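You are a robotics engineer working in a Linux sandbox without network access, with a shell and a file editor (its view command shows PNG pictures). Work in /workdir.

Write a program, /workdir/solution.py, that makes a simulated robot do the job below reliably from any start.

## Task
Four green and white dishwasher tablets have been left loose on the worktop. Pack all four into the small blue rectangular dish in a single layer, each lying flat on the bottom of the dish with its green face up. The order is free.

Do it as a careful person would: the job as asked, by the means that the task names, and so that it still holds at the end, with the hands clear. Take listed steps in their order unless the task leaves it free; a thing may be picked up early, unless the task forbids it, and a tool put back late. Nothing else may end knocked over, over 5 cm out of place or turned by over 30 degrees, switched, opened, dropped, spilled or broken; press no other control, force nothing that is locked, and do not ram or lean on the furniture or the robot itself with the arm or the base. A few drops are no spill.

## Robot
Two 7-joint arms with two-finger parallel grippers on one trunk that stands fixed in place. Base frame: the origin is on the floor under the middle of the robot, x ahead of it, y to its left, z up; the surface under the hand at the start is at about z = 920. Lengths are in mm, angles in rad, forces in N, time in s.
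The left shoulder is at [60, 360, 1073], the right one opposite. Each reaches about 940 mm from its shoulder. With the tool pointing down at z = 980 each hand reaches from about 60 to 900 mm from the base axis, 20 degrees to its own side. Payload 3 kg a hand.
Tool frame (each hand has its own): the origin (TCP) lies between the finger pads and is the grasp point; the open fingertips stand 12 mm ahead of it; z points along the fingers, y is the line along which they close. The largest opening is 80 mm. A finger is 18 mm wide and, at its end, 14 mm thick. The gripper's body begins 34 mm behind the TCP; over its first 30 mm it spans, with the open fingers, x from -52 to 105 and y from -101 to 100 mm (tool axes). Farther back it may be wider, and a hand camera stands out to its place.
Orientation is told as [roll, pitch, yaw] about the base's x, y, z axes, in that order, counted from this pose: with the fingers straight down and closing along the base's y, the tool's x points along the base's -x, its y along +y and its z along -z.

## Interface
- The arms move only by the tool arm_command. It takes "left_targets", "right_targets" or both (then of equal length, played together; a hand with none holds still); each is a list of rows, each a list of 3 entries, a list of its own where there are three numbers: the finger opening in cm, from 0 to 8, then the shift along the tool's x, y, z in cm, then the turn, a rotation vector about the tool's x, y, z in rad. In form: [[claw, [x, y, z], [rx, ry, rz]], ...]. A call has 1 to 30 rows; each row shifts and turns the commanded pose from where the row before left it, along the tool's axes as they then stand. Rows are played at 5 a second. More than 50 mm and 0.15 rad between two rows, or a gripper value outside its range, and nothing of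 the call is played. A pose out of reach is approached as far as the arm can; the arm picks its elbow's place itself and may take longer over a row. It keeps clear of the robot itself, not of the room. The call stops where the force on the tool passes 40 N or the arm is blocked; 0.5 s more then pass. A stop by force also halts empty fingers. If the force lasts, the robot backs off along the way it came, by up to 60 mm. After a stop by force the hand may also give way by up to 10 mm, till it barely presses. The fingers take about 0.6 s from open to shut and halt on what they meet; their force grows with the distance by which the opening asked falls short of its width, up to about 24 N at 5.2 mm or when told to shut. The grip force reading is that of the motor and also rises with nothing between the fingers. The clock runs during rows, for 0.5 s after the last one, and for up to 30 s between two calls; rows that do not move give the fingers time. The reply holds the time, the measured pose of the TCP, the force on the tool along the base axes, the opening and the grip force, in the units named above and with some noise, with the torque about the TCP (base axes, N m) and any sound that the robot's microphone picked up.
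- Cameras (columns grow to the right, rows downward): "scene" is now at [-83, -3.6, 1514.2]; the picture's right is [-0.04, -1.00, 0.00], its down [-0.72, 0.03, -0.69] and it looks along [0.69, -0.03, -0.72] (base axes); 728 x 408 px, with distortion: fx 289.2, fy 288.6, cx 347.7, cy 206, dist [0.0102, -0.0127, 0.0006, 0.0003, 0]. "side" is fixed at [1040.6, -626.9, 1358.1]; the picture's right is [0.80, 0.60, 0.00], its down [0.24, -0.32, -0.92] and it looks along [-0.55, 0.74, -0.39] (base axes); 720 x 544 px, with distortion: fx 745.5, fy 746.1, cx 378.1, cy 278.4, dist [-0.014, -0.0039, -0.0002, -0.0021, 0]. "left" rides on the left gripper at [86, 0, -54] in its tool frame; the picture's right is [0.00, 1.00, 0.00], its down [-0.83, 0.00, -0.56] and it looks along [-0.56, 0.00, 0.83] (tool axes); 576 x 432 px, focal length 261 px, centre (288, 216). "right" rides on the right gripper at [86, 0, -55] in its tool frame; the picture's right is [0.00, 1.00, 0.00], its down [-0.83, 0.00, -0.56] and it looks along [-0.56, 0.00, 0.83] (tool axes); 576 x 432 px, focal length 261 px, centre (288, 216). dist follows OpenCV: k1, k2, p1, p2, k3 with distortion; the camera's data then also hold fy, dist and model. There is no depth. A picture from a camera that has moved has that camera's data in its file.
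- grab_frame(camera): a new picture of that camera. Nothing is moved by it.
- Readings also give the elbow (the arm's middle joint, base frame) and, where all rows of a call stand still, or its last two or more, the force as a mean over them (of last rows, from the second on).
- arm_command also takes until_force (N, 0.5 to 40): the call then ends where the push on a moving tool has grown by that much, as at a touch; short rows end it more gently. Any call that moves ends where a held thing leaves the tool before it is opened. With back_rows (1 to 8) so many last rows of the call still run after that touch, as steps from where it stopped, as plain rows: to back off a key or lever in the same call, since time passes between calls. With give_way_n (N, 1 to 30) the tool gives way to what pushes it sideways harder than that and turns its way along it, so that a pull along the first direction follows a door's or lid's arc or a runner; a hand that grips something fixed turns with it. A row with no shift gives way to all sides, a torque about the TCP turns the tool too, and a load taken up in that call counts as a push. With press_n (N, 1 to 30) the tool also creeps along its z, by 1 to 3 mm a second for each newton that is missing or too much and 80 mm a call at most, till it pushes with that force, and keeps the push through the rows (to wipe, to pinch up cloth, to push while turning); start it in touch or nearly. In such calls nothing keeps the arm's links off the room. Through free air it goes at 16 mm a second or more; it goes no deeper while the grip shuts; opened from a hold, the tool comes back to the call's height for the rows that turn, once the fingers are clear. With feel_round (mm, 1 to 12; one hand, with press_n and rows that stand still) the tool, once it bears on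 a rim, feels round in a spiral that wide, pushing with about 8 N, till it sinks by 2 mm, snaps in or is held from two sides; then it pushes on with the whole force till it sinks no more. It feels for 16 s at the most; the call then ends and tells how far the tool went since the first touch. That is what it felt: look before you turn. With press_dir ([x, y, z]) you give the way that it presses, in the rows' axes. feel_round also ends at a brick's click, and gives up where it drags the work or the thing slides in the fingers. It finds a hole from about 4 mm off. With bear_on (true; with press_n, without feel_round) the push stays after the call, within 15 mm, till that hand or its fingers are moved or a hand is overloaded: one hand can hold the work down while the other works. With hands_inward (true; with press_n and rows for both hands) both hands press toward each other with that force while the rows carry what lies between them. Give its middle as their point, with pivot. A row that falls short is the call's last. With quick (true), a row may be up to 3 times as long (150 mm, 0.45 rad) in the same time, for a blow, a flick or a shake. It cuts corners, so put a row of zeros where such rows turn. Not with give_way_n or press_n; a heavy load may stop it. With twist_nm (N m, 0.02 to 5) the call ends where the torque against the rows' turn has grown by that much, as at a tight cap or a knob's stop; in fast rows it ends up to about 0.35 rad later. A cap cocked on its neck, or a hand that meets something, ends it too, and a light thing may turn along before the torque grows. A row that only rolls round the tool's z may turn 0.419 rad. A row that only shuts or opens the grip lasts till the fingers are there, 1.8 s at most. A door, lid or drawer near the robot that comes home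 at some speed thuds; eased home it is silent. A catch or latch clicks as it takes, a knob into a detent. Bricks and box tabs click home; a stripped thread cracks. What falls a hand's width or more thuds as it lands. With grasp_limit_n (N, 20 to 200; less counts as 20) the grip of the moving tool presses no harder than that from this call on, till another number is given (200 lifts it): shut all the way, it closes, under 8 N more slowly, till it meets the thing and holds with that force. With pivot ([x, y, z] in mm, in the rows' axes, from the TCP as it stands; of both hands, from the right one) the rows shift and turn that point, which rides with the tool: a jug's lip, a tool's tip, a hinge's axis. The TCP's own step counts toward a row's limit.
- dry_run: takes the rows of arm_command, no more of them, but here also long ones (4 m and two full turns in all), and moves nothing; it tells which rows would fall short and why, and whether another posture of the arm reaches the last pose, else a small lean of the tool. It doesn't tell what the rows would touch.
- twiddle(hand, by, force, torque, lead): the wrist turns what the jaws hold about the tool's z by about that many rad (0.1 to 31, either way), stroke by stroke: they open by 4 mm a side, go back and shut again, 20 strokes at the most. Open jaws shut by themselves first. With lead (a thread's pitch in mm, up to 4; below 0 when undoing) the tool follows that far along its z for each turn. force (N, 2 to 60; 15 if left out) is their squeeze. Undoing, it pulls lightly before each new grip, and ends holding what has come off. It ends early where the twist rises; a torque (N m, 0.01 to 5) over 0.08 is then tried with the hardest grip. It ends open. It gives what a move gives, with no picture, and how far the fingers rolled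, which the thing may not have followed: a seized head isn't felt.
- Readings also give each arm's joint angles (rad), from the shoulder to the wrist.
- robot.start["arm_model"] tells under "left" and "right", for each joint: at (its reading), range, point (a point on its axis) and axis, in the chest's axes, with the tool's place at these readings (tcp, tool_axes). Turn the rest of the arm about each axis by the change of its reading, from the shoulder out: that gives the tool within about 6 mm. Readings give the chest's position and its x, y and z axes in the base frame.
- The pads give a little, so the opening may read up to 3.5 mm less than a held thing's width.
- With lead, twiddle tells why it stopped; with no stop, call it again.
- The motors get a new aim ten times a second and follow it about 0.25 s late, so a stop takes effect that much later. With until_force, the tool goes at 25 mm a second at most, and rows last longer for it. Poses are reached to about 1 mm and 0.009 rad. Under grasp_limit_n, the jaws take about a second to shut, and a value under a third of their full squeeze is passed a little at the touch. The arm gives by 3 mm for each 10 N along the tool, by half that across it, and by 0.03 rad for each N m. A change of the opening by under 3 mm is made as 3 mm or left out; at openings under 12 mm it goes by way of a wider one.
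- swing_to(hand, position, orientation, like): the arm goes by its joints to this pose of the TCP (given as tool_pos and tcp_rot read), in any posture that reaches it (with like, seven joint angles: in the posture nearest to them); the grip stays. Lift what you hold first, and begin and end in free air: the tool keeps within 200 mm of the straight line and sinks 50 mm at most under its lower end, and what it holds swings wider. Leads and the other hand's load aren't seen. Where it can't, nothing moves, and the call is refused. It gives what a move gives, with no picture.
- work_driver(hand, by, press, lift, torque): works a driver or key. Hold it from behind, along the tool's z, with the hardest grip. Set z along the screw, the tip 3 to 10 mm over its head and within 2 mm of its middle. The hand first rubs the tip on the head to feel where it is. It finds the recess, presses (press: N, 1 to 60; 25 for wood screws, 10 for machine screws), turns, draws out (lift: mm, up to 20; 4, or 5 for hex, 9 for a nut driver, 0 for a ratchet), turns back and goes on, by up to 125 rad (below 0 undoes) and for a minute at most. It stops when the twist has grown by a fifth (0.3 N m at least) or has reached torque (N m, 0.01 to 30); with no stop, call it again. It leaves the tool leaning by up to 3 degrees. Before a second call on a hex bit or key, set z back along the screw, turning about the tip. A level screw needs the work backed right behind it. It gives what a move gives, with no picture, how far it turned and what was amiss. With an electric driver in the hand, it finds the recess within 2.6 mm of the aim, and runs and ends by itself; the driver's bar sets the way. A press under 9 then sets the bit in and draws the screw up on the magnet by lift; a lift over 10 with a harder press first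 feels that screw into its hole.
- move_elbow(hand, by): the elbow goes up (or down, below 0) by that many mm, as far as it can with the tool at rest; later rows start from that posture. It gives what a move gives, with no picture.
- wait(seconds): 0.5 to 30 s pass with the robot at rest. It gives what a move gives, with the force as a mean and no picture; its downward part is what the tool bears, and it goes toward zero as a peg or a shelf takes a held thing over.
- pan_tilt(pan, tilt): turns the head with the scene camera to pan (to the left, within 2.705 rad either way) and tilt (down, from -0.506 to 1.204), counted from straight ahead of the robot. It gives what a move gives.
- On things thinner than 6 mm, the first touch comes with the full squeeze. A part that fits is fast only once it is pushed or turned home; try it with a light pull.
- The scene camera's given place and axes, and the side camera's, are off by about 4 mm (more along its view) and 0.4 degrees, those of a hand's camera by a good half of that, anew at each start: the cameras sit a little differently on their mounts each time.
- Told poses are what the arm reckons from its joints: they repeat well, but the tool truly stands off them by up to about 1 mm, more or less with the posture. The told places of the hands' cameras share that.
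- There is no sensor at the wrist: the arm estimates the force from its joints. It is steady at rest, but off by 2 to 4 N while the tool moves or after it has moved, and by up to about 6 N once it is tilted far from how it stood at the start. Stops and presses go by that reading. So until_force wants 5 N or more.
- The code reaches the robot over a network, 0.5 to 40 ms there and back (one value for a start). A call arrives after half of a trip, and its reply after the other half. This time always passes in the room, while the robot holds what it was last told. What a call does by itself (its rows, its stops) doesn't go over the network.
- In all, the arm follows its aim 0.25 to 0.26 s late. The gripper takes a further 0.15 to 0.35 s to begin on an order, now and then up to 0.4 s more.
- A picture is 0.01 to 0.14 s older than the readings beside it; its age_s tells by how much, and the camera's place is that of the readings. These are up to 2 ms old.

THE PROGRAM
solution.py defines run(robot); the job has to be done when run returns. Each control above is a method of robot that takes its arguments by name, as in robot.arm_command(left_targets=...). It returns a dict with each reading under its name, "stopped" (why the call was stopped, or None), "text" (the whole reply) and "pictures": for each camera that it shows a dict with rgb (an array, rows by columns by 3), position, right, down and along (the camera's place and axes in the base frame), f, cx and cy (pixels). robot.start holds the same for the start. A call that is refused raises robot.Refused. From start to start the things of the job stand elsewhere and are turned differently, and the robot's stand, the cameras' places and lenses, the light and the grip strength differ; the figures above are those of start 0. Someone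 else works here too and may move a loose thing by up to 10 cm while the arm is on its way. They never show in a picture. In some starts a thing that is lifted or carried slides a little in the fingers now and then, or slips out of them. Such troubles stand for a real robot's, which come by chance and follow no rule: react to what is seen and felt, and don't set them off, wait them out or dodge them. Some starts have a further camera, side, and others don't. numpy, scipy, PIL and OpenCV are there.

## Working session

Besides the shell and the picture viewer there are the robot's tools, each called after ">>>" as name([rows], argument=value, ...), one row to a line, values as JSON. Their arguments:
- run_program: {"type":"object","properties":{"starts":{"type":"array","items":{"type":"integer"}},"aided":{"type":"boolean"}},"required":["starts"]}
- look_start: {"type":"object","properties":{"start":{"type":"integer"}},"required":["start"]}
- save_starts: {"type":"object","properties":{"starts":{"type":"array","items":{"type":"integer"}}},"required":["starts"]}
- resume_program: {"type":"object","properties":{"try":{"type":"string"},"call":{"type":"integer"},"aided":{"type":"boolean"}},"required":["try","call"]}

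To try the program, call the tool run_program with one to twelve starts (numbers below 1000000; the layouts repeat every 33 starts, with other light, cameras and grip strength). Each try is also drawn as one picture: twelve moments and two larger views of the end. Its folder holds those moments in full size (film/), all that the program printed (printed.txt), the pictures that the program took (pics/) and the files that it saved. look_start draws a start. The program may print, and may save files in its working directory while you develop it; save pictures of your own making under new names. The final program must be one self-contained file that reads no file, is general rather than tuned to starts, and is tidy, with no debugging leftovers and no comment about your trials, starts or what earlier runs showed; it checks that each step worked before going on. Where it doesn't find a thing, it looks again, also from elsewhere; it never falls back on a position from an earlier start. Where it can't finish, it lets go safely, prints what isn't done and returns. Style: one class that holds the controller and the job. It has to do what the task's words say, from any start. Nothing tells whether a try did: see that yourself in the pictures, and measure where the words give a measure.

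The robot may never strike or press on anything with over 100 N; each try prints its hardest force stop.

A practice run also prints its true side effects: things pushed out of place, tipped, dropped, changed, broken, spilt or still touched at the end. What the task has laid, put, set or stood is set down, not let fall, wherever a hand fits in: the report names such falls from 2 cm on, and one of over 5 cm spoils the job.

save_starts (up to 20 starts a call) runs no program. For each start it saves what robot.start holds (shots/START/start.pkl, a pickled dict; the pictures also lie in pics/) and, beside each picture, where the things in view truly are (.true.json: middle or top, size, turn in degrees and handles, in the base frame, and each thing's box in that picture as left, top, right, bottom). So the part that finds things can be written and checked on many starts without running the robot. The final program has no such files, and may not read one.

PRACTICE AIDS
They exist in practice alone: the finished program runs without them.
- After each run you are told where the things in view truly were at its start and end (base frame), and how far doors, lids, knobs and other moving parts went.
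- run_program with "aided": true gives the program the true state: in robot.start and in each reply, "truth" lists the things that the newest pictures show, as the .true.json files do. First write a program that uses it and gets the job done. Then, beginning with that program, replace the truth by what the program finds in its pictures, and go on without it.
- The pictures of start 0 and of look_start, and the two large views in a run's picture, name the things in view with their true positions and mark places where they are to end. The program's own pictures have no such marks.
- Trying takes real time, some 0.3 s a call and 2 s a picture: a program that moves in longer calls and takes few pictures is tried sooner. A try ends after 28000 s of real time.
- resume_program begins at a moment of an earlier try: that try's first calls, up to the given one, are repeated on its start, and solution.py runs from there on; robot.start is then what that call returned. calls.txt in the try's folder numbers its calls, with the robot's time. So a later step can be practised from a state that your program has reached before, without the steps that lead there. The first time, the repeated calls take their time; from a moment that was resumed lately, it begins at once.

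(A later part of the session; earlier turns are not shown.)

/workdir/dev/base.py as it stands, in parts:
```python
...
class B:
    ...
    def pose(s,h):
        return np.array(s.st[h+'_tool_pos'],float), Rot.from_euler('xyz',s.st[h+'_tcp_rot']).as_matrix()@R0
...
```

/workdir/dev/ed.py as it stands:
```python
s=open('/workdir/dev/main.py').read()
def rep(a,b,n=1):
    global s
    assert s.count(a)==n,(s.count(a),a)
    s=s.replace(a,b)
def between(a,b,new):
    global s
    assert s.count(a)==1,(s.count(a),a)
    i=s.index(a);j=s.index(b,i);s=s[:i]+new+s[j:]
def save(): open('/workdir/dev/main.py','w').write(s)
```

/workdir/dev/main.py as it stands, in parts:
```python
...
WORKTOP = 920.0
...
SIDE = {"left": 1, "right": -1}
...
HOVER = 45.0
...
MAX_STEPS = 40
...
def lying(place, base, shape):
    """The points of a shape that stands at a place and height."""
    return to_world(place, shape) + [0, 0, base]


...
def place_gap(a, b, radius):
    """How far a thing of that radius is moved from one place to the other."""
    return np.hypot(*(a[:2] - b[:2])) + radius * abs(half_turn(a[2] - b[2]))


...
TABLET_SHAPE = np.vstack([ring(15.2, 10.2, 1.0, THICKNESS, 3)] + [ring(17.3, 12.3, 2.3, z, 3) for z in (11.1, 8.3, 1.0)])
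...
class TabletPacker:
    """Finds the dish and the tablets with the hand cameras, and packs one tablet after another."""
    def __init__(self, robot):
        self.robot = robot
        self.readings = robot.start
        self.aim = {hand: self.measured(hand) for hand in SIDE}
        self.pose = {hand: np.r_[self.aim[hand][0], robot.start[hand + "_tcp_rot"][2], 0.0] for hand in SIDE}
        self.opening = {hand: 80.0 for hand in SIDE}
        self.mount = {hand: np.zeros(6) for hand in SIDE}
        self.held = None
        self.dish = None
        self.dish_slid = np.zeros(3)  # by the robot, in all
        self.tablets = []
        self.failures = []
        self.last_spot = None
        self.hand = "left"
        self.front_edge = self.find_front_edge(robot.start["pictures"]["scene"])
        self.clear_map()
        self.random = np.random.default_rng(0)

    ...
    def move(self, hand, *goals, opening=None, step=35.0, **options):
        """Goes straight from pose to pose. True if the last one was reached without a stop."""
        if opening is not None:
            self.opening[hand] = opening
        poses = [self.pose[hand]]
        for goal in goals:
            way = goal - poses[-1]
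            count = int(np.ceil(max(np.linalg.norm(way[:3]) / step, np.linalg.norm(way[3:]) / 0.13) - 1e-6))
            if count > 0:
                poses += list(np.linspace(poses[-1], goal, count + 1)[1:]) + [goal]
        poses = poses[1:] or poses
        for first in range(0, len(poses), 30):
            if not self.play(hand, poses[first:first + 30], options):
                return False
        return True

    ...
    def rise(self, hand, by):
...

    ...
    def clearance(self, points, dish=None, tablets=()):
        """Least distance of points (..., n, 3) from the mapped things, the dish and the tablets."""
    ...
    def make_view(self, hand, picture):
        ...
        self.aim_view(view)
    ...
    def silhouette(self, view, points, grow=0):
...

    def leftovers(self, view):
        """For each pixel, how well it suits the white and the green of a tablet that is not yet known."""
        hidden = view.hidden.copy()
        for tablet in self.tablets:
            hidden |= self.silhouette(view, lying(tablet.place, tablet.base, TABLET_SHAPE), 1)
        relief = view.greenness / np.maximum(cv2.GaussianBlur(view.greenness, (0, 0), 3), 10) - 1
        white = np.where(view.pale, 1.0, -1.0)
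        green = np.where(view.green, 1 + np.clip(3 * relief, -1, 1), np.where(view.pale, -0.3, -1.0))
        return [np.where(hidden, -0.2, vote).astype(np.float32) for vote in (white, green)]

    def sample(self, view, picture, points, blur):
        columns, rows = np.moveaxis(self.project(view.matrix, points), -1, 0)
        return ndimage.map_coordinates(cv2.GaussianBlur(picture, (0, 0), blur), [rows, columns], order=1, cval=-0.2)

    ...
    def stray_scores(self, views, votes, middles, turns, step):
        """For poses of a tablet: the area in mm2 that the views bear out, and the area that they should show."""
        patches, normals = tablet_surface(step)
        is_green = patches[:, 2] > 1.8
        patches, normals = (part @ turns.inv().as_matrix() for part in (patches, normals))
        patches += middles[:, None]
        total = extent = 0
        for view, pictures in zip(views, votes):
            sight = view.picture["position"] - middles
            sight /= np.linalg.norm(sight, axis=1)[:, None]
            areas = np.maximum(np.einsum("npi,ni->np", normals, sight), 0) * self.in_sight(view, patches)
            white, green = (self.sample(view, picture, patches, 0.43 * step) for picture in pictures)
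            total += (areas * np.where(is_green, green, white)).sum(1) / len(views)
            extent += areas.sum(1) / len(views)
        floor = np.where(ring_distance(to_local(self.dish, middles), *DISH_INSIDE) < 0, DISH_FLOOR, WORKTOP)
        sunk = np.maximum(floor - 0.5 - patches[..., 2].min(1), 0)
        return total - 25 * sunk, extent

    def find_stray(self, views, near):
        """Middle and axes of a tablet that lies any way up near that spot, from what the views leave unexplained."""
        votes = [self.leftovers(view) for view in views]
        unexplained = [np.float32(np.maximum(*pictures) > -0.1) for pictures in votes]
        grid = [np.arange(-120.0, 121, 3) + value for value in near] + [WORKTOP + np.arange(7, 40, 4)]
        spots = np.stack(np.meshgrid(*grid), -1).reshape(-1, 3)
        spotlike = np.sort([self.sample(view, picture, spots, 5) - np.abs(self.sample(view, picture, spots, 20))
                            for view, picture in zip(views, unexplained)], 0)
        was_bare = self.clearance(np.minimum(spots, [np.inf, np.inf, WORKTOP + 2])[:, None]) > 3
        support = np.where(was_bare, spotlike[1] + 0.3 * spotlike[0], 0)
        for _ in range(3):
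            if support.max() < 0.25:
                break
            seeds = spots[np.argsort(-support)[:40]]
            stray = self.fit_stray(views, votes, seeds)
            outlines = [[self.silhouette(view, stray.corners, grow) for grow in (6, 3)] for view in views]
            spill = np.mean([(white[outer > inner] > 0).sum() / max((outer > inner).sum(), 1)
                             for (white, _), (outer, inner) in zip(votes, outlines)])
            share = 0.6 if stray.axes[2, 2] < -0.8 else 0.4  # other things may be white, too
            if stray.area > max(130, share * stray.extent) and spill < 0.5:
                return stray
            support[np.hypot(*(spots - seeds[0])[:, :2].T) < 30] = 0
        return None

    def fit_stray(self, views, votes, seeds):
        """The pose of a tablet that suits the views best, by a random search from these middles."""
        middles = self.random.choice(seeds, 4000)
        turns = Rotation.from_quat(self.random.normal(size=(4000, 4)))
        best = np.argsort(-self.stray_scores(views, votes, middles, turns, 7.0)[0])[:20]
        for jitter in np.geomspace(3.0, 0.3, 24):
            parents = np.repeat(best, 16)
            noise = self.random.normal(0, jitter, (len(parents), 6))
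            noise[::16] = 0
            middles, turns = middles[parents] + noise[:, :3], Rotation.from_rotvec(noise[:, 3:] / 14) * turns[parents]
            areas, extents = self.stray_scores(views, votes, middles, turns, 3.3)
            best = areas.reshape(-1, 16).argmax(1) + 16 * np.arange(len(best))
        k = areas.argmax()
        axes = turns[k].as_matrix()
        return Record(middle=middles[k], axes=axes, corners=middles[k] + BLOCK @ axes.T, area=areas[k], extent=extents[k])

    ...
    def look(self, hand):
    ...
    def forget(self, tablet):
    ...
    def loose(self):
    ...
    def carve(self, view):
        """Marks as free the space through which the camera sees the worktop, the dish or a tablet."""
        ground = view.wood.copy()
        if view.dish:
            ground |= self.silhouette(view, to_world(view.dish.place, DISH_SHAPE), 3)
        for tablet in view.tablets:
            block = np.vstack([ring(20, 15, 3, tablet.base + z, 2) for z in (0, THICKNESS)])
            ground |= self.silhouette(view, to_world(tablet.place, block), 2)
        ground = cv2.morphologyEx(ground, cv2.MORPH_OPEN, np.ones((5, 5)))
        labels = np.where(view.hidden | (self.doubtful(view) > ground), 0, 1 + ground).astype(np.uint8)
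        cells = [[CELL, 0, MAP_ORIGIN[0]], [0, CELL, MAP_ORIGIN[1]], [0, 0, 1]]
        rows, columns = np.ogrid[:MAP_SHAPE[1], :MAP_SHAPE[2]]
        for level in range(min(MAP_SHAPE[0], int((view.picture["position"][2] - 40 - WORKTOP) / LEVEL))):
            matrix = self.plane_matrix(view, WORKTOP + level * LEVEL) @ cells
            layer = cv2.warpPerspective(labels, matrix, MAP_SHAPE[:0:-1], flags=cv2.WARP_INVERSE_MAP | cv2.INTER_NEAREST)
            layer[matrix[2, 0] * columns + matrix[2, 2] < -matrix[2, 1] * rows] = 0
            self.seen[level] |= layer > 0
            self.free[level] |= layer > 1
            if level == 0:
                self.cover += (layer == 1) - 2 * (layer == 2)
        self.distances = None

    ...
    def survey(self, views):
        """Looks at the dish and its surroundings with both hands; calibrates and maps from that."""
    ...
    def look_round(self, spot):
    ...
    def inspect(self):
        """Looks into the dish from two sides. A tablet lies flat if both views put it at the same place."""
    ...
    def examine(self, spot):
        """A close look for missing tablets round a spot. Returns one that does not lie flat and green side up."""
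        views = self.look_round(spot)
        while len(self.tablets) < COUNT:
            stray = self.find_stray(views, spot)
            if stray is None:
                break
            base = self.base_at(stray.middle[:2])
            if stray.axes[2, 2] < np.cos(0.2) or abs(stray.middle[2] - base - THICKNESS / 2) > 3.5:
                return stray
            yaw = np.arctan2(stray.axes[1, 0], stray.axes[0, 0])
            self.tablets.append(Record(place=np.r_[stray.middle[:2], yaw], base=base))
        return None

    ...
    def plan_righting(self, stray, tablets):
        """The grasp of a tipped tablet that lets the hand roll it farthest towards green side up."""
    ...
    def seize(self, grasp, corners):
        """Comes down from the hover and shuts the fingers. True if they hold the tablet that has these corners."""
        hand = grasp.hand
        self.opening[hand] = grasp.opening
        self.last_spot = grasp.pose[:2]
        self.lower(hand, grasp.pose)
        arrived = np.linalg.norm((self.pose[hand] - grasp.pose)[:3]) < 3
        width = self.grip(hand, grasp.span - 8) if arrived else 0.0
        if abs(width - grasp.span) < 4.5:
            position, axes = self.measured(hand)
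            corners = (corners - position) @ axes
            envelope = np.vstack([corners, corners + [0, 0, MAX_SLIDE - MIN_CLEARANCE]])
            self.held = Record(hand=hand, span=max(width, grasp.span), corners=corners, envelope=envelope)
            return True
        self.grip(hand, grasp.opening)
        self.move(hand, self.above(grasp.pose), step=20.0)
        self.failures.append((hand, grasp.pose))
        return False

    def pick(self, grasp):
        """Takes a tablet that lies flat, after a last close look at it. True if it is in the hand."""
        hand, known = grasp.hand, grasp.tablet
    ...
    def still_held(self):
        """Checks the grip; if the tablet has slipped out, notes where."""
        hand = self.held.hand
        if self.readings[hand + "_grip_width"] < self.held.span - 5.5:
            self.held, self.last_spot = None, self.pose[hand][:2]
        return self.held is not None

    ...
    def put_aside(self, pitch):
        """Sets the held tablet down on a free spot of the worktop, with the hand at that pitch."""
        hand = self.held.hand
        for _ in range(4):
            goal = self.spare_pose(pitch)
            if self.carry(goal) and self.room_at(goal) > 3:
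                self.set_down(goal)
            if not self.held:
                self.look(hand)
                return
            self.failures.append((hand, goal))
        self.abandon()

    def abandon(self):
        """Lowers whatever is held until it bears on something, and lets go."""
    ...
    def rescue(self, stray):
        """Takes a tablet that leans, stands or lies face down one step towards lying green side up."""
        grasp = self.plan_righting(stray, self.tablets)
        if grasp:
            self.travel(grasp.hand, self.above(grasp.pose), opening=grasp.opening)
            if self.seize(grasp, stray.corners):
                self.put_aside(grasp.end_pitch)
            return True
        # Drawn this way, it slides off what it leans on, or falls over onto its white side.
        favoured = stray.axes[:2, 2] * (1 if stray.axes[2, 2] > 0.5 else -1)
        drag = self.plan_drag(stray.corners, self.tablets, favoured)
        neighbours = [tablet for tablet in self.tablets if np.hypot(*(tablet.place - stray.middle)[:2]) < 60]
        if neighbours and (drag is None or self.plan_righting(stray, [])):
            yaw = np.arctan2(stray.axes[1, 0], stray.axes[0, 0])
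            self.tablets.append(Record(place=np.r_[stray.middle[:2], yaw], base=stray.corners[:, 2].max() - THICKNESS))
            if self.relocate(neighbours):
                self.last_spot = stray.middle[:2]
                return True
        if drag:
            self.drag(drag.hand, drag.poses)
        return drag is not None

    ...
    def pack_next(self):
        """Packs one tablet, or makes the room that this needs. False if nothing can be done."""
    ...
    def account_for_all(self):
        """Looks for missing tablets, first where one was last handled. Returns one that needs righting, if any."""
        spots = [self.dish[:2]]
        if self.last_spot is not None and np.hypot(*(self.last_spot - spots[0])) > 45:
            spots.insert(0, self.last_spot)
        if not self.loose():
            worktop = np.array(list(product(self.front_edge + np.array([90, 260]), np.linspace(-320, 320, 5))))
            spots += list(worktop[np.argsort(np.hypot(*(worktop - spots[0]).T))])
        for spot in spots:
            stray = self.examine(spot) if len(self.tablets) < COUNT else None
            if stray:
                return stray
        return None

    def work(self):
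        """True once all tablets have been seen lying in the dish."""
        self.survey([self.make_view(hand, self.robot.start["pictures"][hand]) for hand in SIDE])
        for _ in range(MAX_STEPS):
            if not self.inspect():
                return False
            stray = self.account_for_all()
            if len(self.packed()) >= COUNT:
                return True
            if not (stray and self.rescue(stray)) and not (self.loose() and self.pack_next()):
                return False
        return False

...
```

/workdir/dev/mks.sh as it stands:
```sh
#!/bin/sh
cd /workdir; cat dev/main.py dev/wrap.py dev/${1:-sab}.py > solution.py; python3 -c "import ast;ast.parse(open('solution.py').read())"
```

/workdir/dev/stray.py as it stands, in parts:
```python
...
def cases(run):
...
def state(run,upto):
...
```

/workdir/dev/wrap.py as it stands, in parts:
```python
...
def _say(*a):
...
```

View /tmp/a.png

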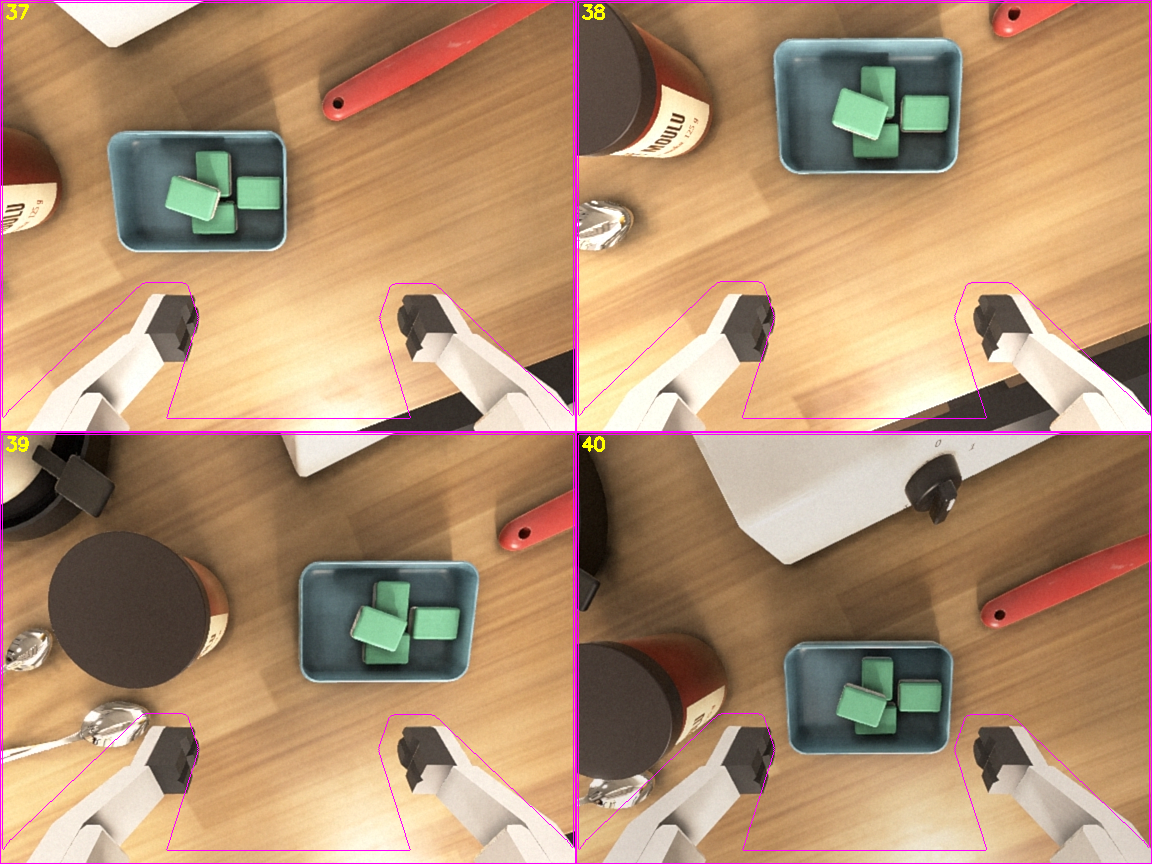

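```bash
cd /workdir; python3 - <<'E'
exec(open('/workdir/dev/ed.py').read())
between('''    def leftovers(self''','''    def sample(self''','''    def leftovers(self, view):
        """For each pixel, how well it suits the white and the green of a tablet that is not yet known."""
        known = np.zeros_like(view.wood)
        for tablet in self.tablets:
            known |= self.silhouette(view, lying(tablet.place, tablet.base, TABLET_SHAPE), 1)
        relief = view.greenness / np.maximum(cv2.GaussianBlur(view.greenness, (0, 0), 3), 10) - 1
        white = np.where(view.pale, 1.0 - known, -1.0)
        green = np.where(view.green, 1.0 - known + np.clip(3 * relief, -1, 1), np.where(view.pale, -0.3, -1.0))
        fresh = (view.pale | view.green) > (known | view.hidden)
        return Record(white=np.float32(np.where(view.hidden, -0.2, white)), fresh=np.float32(fresh),
                      green=np.float32(np.where(view.hidden, -0.2, green)))

''')
rep('''        for view, pictures in zip(views, votes):
            sight''','''        for view, vote in zip(views, votes):
            sight''')
rep('''for picture in pictures)
            total''','''for picture in (vote.white, vote.green))
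            total''')
between('''    def find_stray(self''','''    def fit_stray(self''','''    def was_bare(self, spots):
        """Whether nothing stood at these spots when the worktop was mapped."""
        return self.clearance(np.minimum(spots, [np.inf, np.inf, WORKTOP + 2])[..., None, :]) > 3

    def find_stray(self, views, near):
        """Middle and axes of a tablet that lies any way up near that spot, from what the views leave unexplained."""
        votes = [self.leftovers(view) for view in views]
        grid = [np.arange(-120.0, 121, 3) + value for value in near] + [WORKTOP + np.arange(7, 40, 4)]
        spots = np.stack(np.meshgrid(*grid), -1).reshape(-1, 3)
        spotlike = np.sort([self.sample(view, vote.fresh, spots, 5) - np.abs(self.sample(view, vote.fresh, spots, 20))
                            for view, vote in zip(views, votes)], 0)
        support = np.where(self.was_bare(spots), spotlike[1] + 0.3 * spotlike[0], 0)
        found = []
        for _ in range(3):
            if support.max() < 0.25:
                break
            seeds = spots[np.argsort(-support)[:40]]
            seeds = seeds[np.hypot(*(seeds - seeds[0])[:, :2].T) < 25]
            support[np.hypot(*(spots - seeds[0])[:, :2].T) < 25] = 0
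            stray = self.fit_stray(views, votes, seeds)
            borders = [self.silhouette(view, stray.corners, 6) > self.silhouette(view, stray.corners, 3) for view in views]
            spill = np.mean([(vote.white[border] > 0).sum() / max(border.sum(), 1) for vote, border in zip(votes, borders)])
            share = 0.6 if stray.axes[2, 2] < -0.8 else 0.4  # other things may be white, too
            print("      cand", stray.middle, round(np.degrees(np.arccos(stray.axes[2, 2]))), int(stray.area), int(stray.extent), round(spill, 2), self.was_bare(stray.corners).mean().round(2))
            if stray.area > max(130, share * stray.extent) and spill < 0.5 and self.was_bare(stray.corners).mean() > 0.6:
                found.append(stray)
        return max(found, key=lambda stray: stray.area / stray.extent, default=None)

''')
between('''        views = self.look_round(spot)
        while''','''            stray = self.find_stray''','''        views = self.look_round(spot)
        for tablet in self.loose():
            sightings = sum(place_gap(tablet.place, seen.place, 8) < 3 for view in views for seen in view.tablets)
            if sightings < 2 and np.hypot(*(tablet.place[:2] - spot)) < 80:
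                self.forget(tablet)
        while len(self.tablets) < COUNT:
''')
s=s.replace('self.last_spot = None\n','self.doubt = None  # a spot where a tablet may have come to lie in any way\n')
rep('''        self.opening[hand] = grasp.opening
        self.last_spot = grasp.pose[:2]
''','''        self.opening[hand] = grasp.opening
''')
rep('''        self.failures.append((hand, grasp.pose))
        return False

    def pick''','''        self.failures.append((hand, grasp.pose))
        self.doubt = grasp.pose[:2]
        return False

    def pick''')
rep('''        self.held, self.last_spot = None, self.pose[hand][:2]
        self.rise(hand, HOVER)''','''        self.held = None
        self.rise(hand, HOVER)''')
rep('''            if not self.held:
                self.look(hand)
                return
            self.failures.append((hand, goal))
        self.abandon()
''','''            if not self.held:
                break
            self.failures.append((hand, goal))
        self.abandon()
        self.doubt = self.pose[hand][:2]
''')
between('''        spots = [self.dish[:2]]
        if self.last_spot''','''    def work(self)''','''        doubt, self.doubt = self.doubt, None
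        stray = None if doubt is None else self.examine(doubt)
        spots = [self.dish[:2]]
        if not self.loose():
            worktop = np.array(list(product(self.front_edge + np.array([90, 260]), np.linspace(-320, 320, 5))))
            spots += list(worktop[np.argsort(np.hypot(*(worktop - spots[0]).T))])
        for spot in spots:
            if stray is None and len(self.tablets) < COUNT:
                stray = self.examine(spot)
        return stray

''')
rep('''        for _ in range(MAX_STEPS):
''','''        idle = 0
        for _ in range(MAX_STEPS):
''')
rep('''            if not (stray and self.rescue(stray)) and not (self.loose() and self.pack_next()):
                return False
''','''            acted = (stray and self.rescue(stray)) or (self.loose() and self.pack_next())
            idle = 0 if acted else idle + 1
            if idle == 3:
                return False
''')
rep('''        """Takes a tablet that leans, stands or lies face down one step towards lying green side up."""
''','''        """Takes a tablet that leans, stands or lies face down one step towards lying green side up."""
        self.doubt = stray.middle[:2]
''')
s=s.replace('self.last_spot','self.doubt')
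save()
E
grep -n "self.doubt\b" dev/main.py; sed -i 's/self.last_spot/self.doubt/' dev/sab.py
python3 dev/stray.py 014_start130:40 013_start130:31 013_start128:23:45:76 013_start127:31 013_start129:28 2>&1 | cut -c1-200 | sed 's/np.float64//g'
cat > dev/lost.py <<'E'


# ---- development only: look for a fifth tablet all over the worktop, to count false finds
def _work(self):
    global COUNT
    self.survey([self.make_view(hand, self.robot.start["pictures"][hand]) for hand in SIDE])
    self.inspect()
    COUNT = 5
    for spot in [self.dish[:2]] + list(np.array(list(product(self.front_edge + np.array([90, 260]), np.linspace(-320, 320, 5))))):
        s = self.examine(spot)
        _say("RESULT", spot, len(self.tablets), s and s.middle)
    return False


TabletPacker.work = _work
E
sh dev/mks.sh lost
```

```text
178:        self.doubt = None  # a spot where a tablet may have come to lie in any way
1215:        self.doubt = grasp.pose[:2]
1230:        self.doubt = known.place[:2]
1237:            self.held, self.doubt = None, self.pose[hand][:2]
1287:        self.doubt = self.pose[hand][:2]
1339:        self.doubt = self.pose[hand][:2]
1344:        self.doubt = stray.middle[:2]
1359:                self.doubt = stray.middle[:2]
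1409:        doubt, self.doubt = self.doubt, None
      cand [738.7  -4.8 931.4] 2 870 957 0.03 1.0
      cand [738.6  -5.  930.4] 2 880 955 0.03 1.0
      cand [738.5  -4.8 930.6] 2 879 954 0.03 1.0
runs/014_start130 40 2 (array([738.6,  -5. , 930.4]), 2, 880, 955) true ([737.0, -4.0, 931.0], 0) 6.9
    None
      cand [738.7  -4.8 931.4] 2 870 957 0.03 1.0
      cand [738.6  -5.  930.4] 2 880 955 0.03 1.0
      cand [738.5  -4.8 930.6] 2 879 954 0.03 1.0
runs/014_start130 40 2 (array([738.6,  -5. , 930.4]), 2, 880, 955) true ([737.0, -4.0, 931.0], 0) 6.6
    None
      cand [699.7   5.5 942.7] 1 1014 976 0.21 1.0
      cand [699.6   5.6 942.7] 1 1014 976 0.22 1.0
      cand [576.8  79.  928.5] 166 496 1007 0.4 1.0
runs/013_start130 31 2 (array([699.6,   5.6, 942.7]), 1, 1014, 976) true ([697.0, 6.0, 944.0], 0) 6.4
    ('left', array([699.6,   5.6, 950.7,  -3.4,   0. ]), (25.0), 39, (-0.012295575160913454), (0.45))
      cand [797.5 -33.5 930.7] 177 808 976 0.03 1.0
      cand [797.4 -33.2 930.5] 179 808 974 0.03 1.0
runs/013_start128 23 4 (array([797.4, -33.2, 930.5]), 179, 808, 974) true ([795.0, -34.0, 931.0], 180) 3.6
    None
      cand [576.  -33.8 932.6] 82 609 660 0.01 1.0
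      cand [576.4 -33.8 932.5] 83 610 656 0.01 1.0
      cand [629.8 -91.5 938.4] 87 -129 580 0.15 1.0
runs/013_start128 45 3 (array([576.4, -33.8, 932.5]), 83, 610, 656) true ([576.0, -32.0, 932.0], 90) 5.7
    ('left', array([575.9, -29.8, 939.5,  -1.4,   0.5]), (35.0), 49, (-0.8), (0.21))
      cand [840.1   8.5 941.3] 88 435 527 0.13 1.0
      cand [913.7 -83.3 937.8] 162 885 1007 0.8 0.0
runs/013_start128 76 3 (array([840.1,   8.5, 941.3]), 88, 435, 527) true ([839.0, 8.0, 941.0], 90) 3.8
    ('right', array([837.2,   7.2, 960.7,   3.6,  -0.4]), (25.0), 39, (-0.8), (1.53))
      cand [720.9  55.9 941.1] 89 327 567 0.01 1.0
runs/013_start127 31 3 (array([720.9,  55.9, 941.1]), 89, 327, 567) true ([723.0, 58.0, 941.0], 90) 1.9
    ('left', array([722.4,  56.2, 961. ,  -3. ,   0.2]), (25.0), 33, (-0.8), (1.47))
      cand [684.9  -6.8 941.4] 86 494 628 0.07 1.0
      cand [ 807.3 -142.7  935. ] 139 753 970 0.75 0.0
runs/013_start129 28 4 (array([684.9,  -6.8, 941.4]), 86, 494, 628) true ([688.0, -9.0, 941.0], 90) 3.4
    ('left', array([685.1,  -6.9, 959. ,  -3.5,  -0.8]), (25.0), 39, (-0.8), (2.44))
```

>>> run_program(starts=[130,129,128], aided=true)

```text
start 130: the program ran to its end; ended at 186 s after 111 calls; force stops 0; side effects: none; picture: runs/015_start130/film.png
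truly, at the start (base frame, mm): dishwasher tablet middle [561.0, 133.0, 927.0], turned -60.0 degrees; tablet dish top [724.0, 12.0, 924.0], turned -114.0 degrees; dishwasher tablet middle [602.0, 15.0, 927.0], turned 100.0 degrees; dishwasher tablet middle [602.0, -38.0, 927.0], turned 68.0 degrees; dishwasher tablet middle [597.0, -176.0, 927.0], turned -13.0 degrees; spoon middle [748.0, 310.0, 929.0], turned -97.0 degrees; dish brush middle [750.0, -230.0, 940.0], turned -88.0 degrees; coffee tin lid middle [805.0, 155.0, 988.0], turned -90.0 degrees; ground coffee tin middle [805.0, 155.0, 955.0], turned -90.0 degrees; right hot plate heat dial middle [843.0, -320.0, 963.0], turned to 210.0 degrees (shut 210.0, open 0.0); left hot plate heat dial middle [843.0, -90.0, 963.0], turned to 210.0 degrees (shut 210.0, open 0.0); teaspoon middle [815.0, 325.0, 927.0], turned -76.0 degrees; tablet dish middle [724.0, 12.0, 934.0], turned -114.0 degrees; mug middle [798.0, 475.0, 967.0], turned 155.0 degrees; kettle switch middle [893.0, 157.0, 958.0], turned to 0.0 degrees (shut 0.0, open 14.0); kitchen scale tare button middle [899.0, 380.0, 939.0], slid to -0.0 (shut 0.0, open 2.0)
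truly, at the end (base frame, mm): dishwasher tablet middle [561.0, 133.0, 927.0], turned -60.0 degrees; tablet dish top [724.0, 12.0, 924.0], turned -114.0 degrees; dishwasher tablet middle [602.0, 15.0, 927.0], turned 100.0 degrees; dishwasher tablet middle [602.0, -38.0, 927.0], turned 68.0 degrees; dishwasher tablet middle [597.0, -176.0, 927.0], turned -13.0 degrees; tumbler middle [755.0, 595.0, 966.0], turned -90.0 degrees
truly, parts that move: right hot plate heat dial turns from 210 (shut) to 0 (open) degrees: 210 at the start, 210 to 210 on the way, 210 at the end; left hot plate heat dial turns from 210 (shut) to 0 (open) degrees: 210 at the start, 210 to 210 on the way, 210 at the end; kettle switch turns from 0 (shut) to 14 (open) degrees: 0 at the start, 0 to 0 on the way, 0 at the end; kitchen scale tare button slides from 0 (shut) to 2 (open) mm: -0 at the start, -0 to -0 on the way, -0 at the end; store cupboard drawer slides from 0 (shut) to 585 (open) mm: 0 at the start, 0 to 0 on the way, 0 at the end; kettle lid turns from 0 (shut) to 82 (open) degrees: -0 at the start, -0 to -0 on the way, -0 at the end; top drawer slides from 0 (shut) to 585 (open) mm: 0 at the start, 0 to 0 on the way, 0 at the end
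      cand [682.95  43.04 938.94] 87 -143 431 0.14 1.0
      cand [ 434.07 -274.09  927.36] 173 408 969 0.54 1.0
      cand [ 435.09 -131.04  930.49] 166 758 983 0.63 1.0
      cand [ 433.83 -113.73  945.86] 154 647 987 0.69 1.0
      cand [ 435.37 -131.12  930.17] 168 757 976 0.63 1.0
      cand [439.45  17.94 926.37] 179 572 983 0.53 1.0
      cand [437.08  22.2  928.7 ] 172 544 973 0.66 1.0
      cand [434.72  64.78 954.59] 153 335 982 0.53 1.0
      cand [434.81 210.88 960.47] 157 448 984 0.48 1.0
      cand [430.52  87.65 949.18] 129 69 581 0.32 1.0
      cand [434.09 211.72 957.52] 157 435 982 0.56 1.0
      cand [440.99 378.13 932.39] 92 115 719 0.33 1.0
      cand [433.14 335.2  938.34] 156 327 973 0.53 1.0
      cand [431.07 295.85 929.17] 162 288 958 0.61 1.0
      cand [729.19 -58.72 939.54] 69 -126 520 0.06 1.0
      cand [707.06 -48.03 932.49] 64 -175 470 0.08 1.0
      cand [683.8   41.38 938.7 ] 89 -295 448 0.05 1.0
      cand [663.4   -4.21 937.49] 90 -298 450 0.05 1.0
      cand [673.56  18.49 937.88] 90 -292 444 0.05 1.0
      cand [762.89  64.93 941.48] 78 -301 522 0.04 1.0
      cand [727.09  79.6  938.05] 77 -300 516 0.06 1.0
      cand [748.08 332.1  934.07] 108 106 642 0.19 0.48
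      cand [805.52 359.77 933.23] 71 29 650 0.13 1.0
      cand [750.64 358.36 933.34] 112 163 668 0.21 0.48
Not done: only 0 of 5 tablets were seen lying flat in the dish.

start 129: the program ran to its end; ended at 187 s after 111 calls; force stops 0; side effects: none; picture: runs/015_start129/film.png
truly, at the start (base frame, mm): dishwasher tablet middle [479.0, 61.0, 927.0], turned 11.0 degrees; tablet dish top [715.0, -30.0, 924.0], turned -90.0 degrees; dishwasher tablet middle [635.0, -73.0, 927.0], turned -36.0 degrees; dishwasher tablet middle [520.0, -132.0, 927.0], turned -6.0 degrees; dishwasher tablet middle [415.0, -259.0, 927.0], turned 140.0 degrees; coffee tin lid middle [755.0, 105.0, 988.0], turned -90.0 degrees; ground coffee tin middle [755.0, 105.0, 955.0], turned -90.0 degrees; spoon middle [698.0, 260.0, 929.0], turned -97.0 degrees; kettle lid middle [941.0, 159.0, 1135.0], turned to -0.0 degrees (shut 0.0, open 82.0); teaspoon middle [765.0, 275.0, 927.0], turned -76.0 degrees; dish brush middle [700.0, -280.0, 940.0], turned -88.0 degrees; kettle switch middle [843.0, 107.0, 958.0], turned to 0.0 degrees (shut 0.0, open 14.0); tablet dish middle [715.0, -30.0, 934.0], turned -90.0 degrees; kettle middle [940.0, 131.0, 1034.0], turned -90.0 degrees; mug middle [748.0, 425.0, 967.0], turned 155.0 degrees; kitchen scale tare button middle [849.0, 330.0, 939.0], slid to -0.0 (shut 0.0, open 2.0)
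truly, at the end (base frame, mm): dishwasher tablet middle [479.0, 61.0, 927.0], turned 11.0 degrees; tablet dish top [715.0, -30.0, 924.0], turned -90.0 degrees; dishwasher tablet middle [635.0, -73.0, 927.0], turned -36.0 degrees; dishwasher tablet middle [520.0, -132.0, 927.0], turned -6.0 degrees; dishwasher tablet middle [415.0, -259.0, 927.0], turned 140.0 degrees; tumbler middle [705.0, 545.0, 966.0], turned -90.0 degrees; dish brush middle [700.0, -280.0, 940.0], turned -88.0 degrees; mug middle [748.0, 425.0, 967.0], turned 155.0 degrees; spoon middle [698.0, 260.0, 929.0], turned -97.0 degrees; espresso cup middle [755.0, 640.0, 948.0], turned -140.0 degrees
truly, parts that move: kettle lid turns from 0 (shut) to 82 (open) degrees: -0 at the start, -0 to -0 on the way, -0 at the end; kettle switch turns from 0 (shut) to 14 (open) degrees: 0 at the start, 0 to 0 on the way, 0 at the end; kitchen scale tare button slides from 0 (shut) to 2 (open) mm: -0 at the start, -0 to -0 on the way, -0 at the end; right hot plate heat dial turns from 210 (shut) to 0 (open) degrees: 210 at the start, 210 to 210 on the way, 210 at the end; left hot plate heat dial turns from 210 (shut) to 0 (open) degrees: 210 at the start, 210 to 210 on the way, 210 at the end; store cupboard drawer slides from 0 (shut) to 585 (open) mm: 0 at the start, 0 to 0 on the way, 0 at the end; top drawer slides from 0 (shut) to 585 (open) mm: 0 at the start, 0 to 0 on the way, 0 at the end
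      cand [ 808.32 -141.79  939.29] 136 658 981 0.78 0.0
      cand [642.69 -70.57 932.62] 27 46 865 0.15 1.0
      cand [ 383.57 -267.44  927.03] 177 536 981 0.46 1.0
      cand [ 383.33 -266.77  927.66] 174 535 983 0.47 1.0
      cand [ 386.03 -232.13  927.33] 175 422 976 0.48 1.0
      cand [ 384.3  -136.22  928.1 ] 170 643 973 0.62 1.0
      cand [380.93 -78.18 938.8 ] 148 565 980 0.59 1.0
      cand [386.67  50.49 935.68] 174 588 973 0.6 1.0
      cand [386.01 128.98 932.26] 157 401 977 0.36 1.0
      cand [387.12   8.   927.29] 174 627 976 0.53 1.0
      cand [382.58 200.13 928.35] 167 374 965 0.53 1.0
      cand [382.29 197.58 929.1 ] 166 381 960 0.55 1.0
      cand [382.83 107.81 929.83] 157 175 967 0.52 1.0
      cand [383.85 318.99 930.12] 157 411 974 0.53 1.0
      cand [384.52 318.12 926.22] 179 417 980 0.47 1.0
      cand [391.35 364.12 942.11] 92 120 715 0.32 1.0
      cand [658.23 -73.39 939.84] 87 -113 537 0.09 1.0
      cand [731.05 -95.22 933.21] 82 -7 547 0.06 1.0
      cand [708.84 -93.29 934.05] 75 -126 596 0.1 1.0
      cand [654.49 -68.96 937.91] 89 -39 578 0.07 1.0
      cand [730.14  93.52 930.98] 153 755 971 0.42 0.0
      cand [695.98 224.86 935.08] 77 132 681 0.4 0.3
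      cand [690.28 196.24 931.76] 160 932 986 0.44 0.02
      cand [732.3  123.4  936.07] 132 672 998 0.45 0.0
      cand [699.98 325.52 933.07] 119 201 680 0.17 1.0
      cand [750.11 322.09 933.  ] 69 3 636 0.08 1.0
      cand [699.78 323.77 932.75] 118 198 674 0.19 1.0
Not done: only 0 of 5 tablets were seen lying flat in the dish.

start 128: the program ran to its end; ended at 186 s after 111 calls; force stops 0; side effects: none; picture: runs/015_start128/film.png
truly, at the start (base frame, mm): dishwasher tablet middle [586.0, 124.0, 927.0], turned -112.0 degrees; tablet dish top [802.0, 7.0, 924.0], turned -69.0 degrees; dishwasher tablet middle [700.0, 68.0, 927.0], turned 98.0 degrees; dishwasher tablet middle [686.0, -28.0, 927.0], turned -30.0 degrees; dishwasher tablet middle [717.0, -244.0, 927.0], turned -109.0 degrees; spoon middle [798.0, 310.0, 929.0], turned -97.0 degrees; coffee tin lid middle [855.0, 155.0, 988.0], turned -90.0 degrees; ground coffee tin middle [855.0, 155.0, 955.0], turned -90.0 degrees; dish brush middle [800.0, -230.0, 940.0], turned -88.0 degrees; teaspoon middle [865.0, 325.0, 927.0], turned -76.0 degrees; tablet dish middle [802.0, 7.0, 934.0], turned -69.0 degrees; mug middle [848.0, 475.0, 967.0], turned 155.0 degrees
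truly, at the end (base frame, mm): dishwasher tablet middle [586.0, 124.0, 927.0], turned -112.0 degrees; tablet dish top [802.0, 7.0, 924.0], turned -69.0 degrees; dishwasher tablet middle [700.0, 68.0, 927.0], turned 98.0 degrees; dishwasher tablet middle [686.0, -28.0, 927.0], turned -30.0 degrees; dishwasher tablet middle [717.0, -244.0, 927.0], turned -109.0 degrees
truly, parts that move: left hot plate heat dial turns from 210 (shut) to 0 (open) degrees: 210 at the start, 210 to 210 on the way, 210 at the end; kettle switch turns from 0 (shut) to 14 (open) degrees: 0 at the start, 0 to 0 on the way, 0 at the end; right hot plate heat dial turns from 210 (shut) to 0 (open) degrees: 210 at the start, 210 to 210 on the way, 210 at the end; kettle lid turns from 0 (shut) to 82 (open) degrees: -0 at the start, -0 to -0 on the way, -0 at the end; store cupboard drawer slides from 0 (shut) to 585 (open) mm: 0 at the start, 0 to 0 on the way, 0 at the end; top drawer slides from 0 (shut) to 585 (open) mm: 0 at the start, 0 to 0 on the way, 0 at the end; kitchen scale tare button slides from 0 (shut) to 2 (open) mm: -0 at the start, -0 to -0 on the way, -0 at the end
      cand [827.28 157.56 945.17] 136 643 967 0.64 0.0
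      cand [911.11 -85.91 942.76] 137 664 982 0.67 0.0
      cand [736.37  26.18 965.56] 81 -106 576 0.18 1.0
      cand [ 476.65 -273.42  934.37] 149 495 977 0.6 1.0
      cand [ 459.42 -143.16  937.7 ] 149 396 965 0.63 1.0
      cand [ 486.86 -218.31  936.34] 147 486 966 0.41 1.0
      cand [ 488.99 -214.95  944.81] 167 460 971 0.44 1.0
      cand [488.09 -55.38 926.58] 178 432 989 0.41 1.0
      cand [489.58  46.1  984.99] 110 278 835 0.48 1.0
      cand [478.51 -35.64 930.75] 152 447 961 0.58 1.0
      cand [495.19 161.72 933.6 ] 91 -54 698 0.16 1.0
      cand [490.19 279.79 940.09] 87 -62 531 0.19 1.0
      cand [485.17  90.59 930.  ] 168 248 982 0.48 1.0
      cand [498.77 382.   988.01] 81 -150 596 0.24 1.0
      cand [483.73 200.46 928.29] 171 370 966 0.34 1.0
      cand [487.64 240.38 950.6 ] 115 7 675 0.26 1.0
      cand [ 787.54 -336.54  937.85] 79 -157 540 0.1 0.35
      cand [829.1  -61.25 939.71] 121 -145 501 0.05 1.0
      cand [800.81 -62.45 938.42] 72 -131 501 0.09 1.0
      cand [824.11 -57.61 940.01] 71 -141 501 0.05 1.0
      cand [832.74 135.11 955.2 ] 128 398 968 0.49 0.05
      cand [828.92 152.98 930.24] 156 853 981 0.61 0.0
      cand [751.51  47.82 942.1 ] 112 -312 466 0.05 1.0
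      cand [803.99 341.17 933.31] 87 168 674 0.17 0.68
      cand [795.75 268.51 938.9 ] 93 323 768 0.47 0.28
      cand [794.77 248.08 928.92] 166 842 984 0.55 0.0
Not done: only 0 of 5 tablets were seen lying flat in the dish.
```

```bash
cd /workdir; python3 - <<'E'
exec(open('/workdir/dev/ed.py').read())
rep('''        """Whether nothing stood at these spots when the worktop was mapped."""
        return self.clearance(np.minimum(spots, [np.inf, np.inf, WORKTOP + 2])[..., None, :]) > 3
''','''        """Whether there was bare worktop under these spots when it was mapped."""
        ground = np.c_[spots[:, :2], np.full(len(spots), WORKTOP + 2)]
        return (self.clearance(ground[:, None]) > 3) & (spots[:, 0] > self.front_edge + 15)
''')
rep('''            support[np.hypot(*(spots - seeds[0])[:, :2].T) < 25] = 0
            stray = self.fit_stray(views, votes, seeds)
''','''            stray = self.fit_stray(views, votes, seeds)
            for tried in (seeds[0], stray.middle):
                support[np.hypot(*(spots - tried)[:, :2].T) < 22] = 0
''')
rep('''                self.doubt = stray.middle[:2]
                return True''','''                return True''')
save()
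E
cat > /tmp/t.py <<'E'
import sys;sys.path.insert(0,'/workdir/dev')
from stray import *
for run,n in (('runs/014_start130',40),('runs/013_start130',31)):
    spot=dict(cases(run))[n]
    P,views,truth=state(run,n)
    P.look_round=lambda s:views
    s=P.examine(spot);print(len(P.tablets),s and s.middle,[t['centre'] for t in truth])
    if s:
        g=P.plan_righting(s,P.tablets);print('   ',g and (g.hand,g.pose,g.span,round(g.opening),g.end_pitch,round(g.cost,2)))
E
python3 /tmp/t.py
```

```text
      cand [738.7  -4.8 931.4] 2 870 957 0.03 1.0
      cand [682.3  18.2 956.6] 74 -129 558 0.17 1.0
      cand [675.8   1.7 958.6] 73 -141 561 0.21 1.0
      cand [728.4  14.5 942.2] 2 468 977 0.0 1.0
      cand [679.8  12.7 956.7] 74 -129 554 0.17 1.0
      cand [665.5 -11.1 939.7] 88 -144 429 0.18 1.0
3 [728.4  14.5 942.2] [[706.0, 12.0, 931.0], [709.0, -31.0, 931.0], [727.0, 15.0, 944.0], [737.0, -4.0, 931.0]]
    ('left', array([728.4,  14.5, 950.2,   0.8,   0. ]), np.float64(25.0), 39, np.float64(-0.03205671604472805), np.float64(0.58))
      cand [699.7   5.5 942.7] 1 1014 976 0.21 1.0
      cand [577.4  75.7 927.8] 174 488 1014 0.44 1.0
      cand [745.4  -5.9 938.8] 33 -156 952 0.12 1.0
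2 [699.7   5.5 942.7] [[742.0, -4.0, 931.0], [706.0, 7.0, 931.0], [715.0, 42.0, 931.0], [697.0, 6.0, 944.0]]
    ('left', array([699.7,   5.5, 950.7,  -0.3,   0. ]), np.float64(25.0), 39, np.float64(0.011492775407503677), np.float64(0.45))
```

```bash
cd /workdir; python3 - <<'E'
exec(open('/workdir/dev/ed.py').read())
rep('''np.where(view.green, 1.0 - known + np.clip''','''np.where(view.green, 1 - 0.8 * known + np.clip''')
import re
s=re.sub(r' *print\("      cand".*\n','',s)
save()
E
grep -c cand dev/main.py; sh dev/mks.sh; rm -rf runs/00[1-8]*; du -sh runs
```

```text
0
2.7G	runs
```

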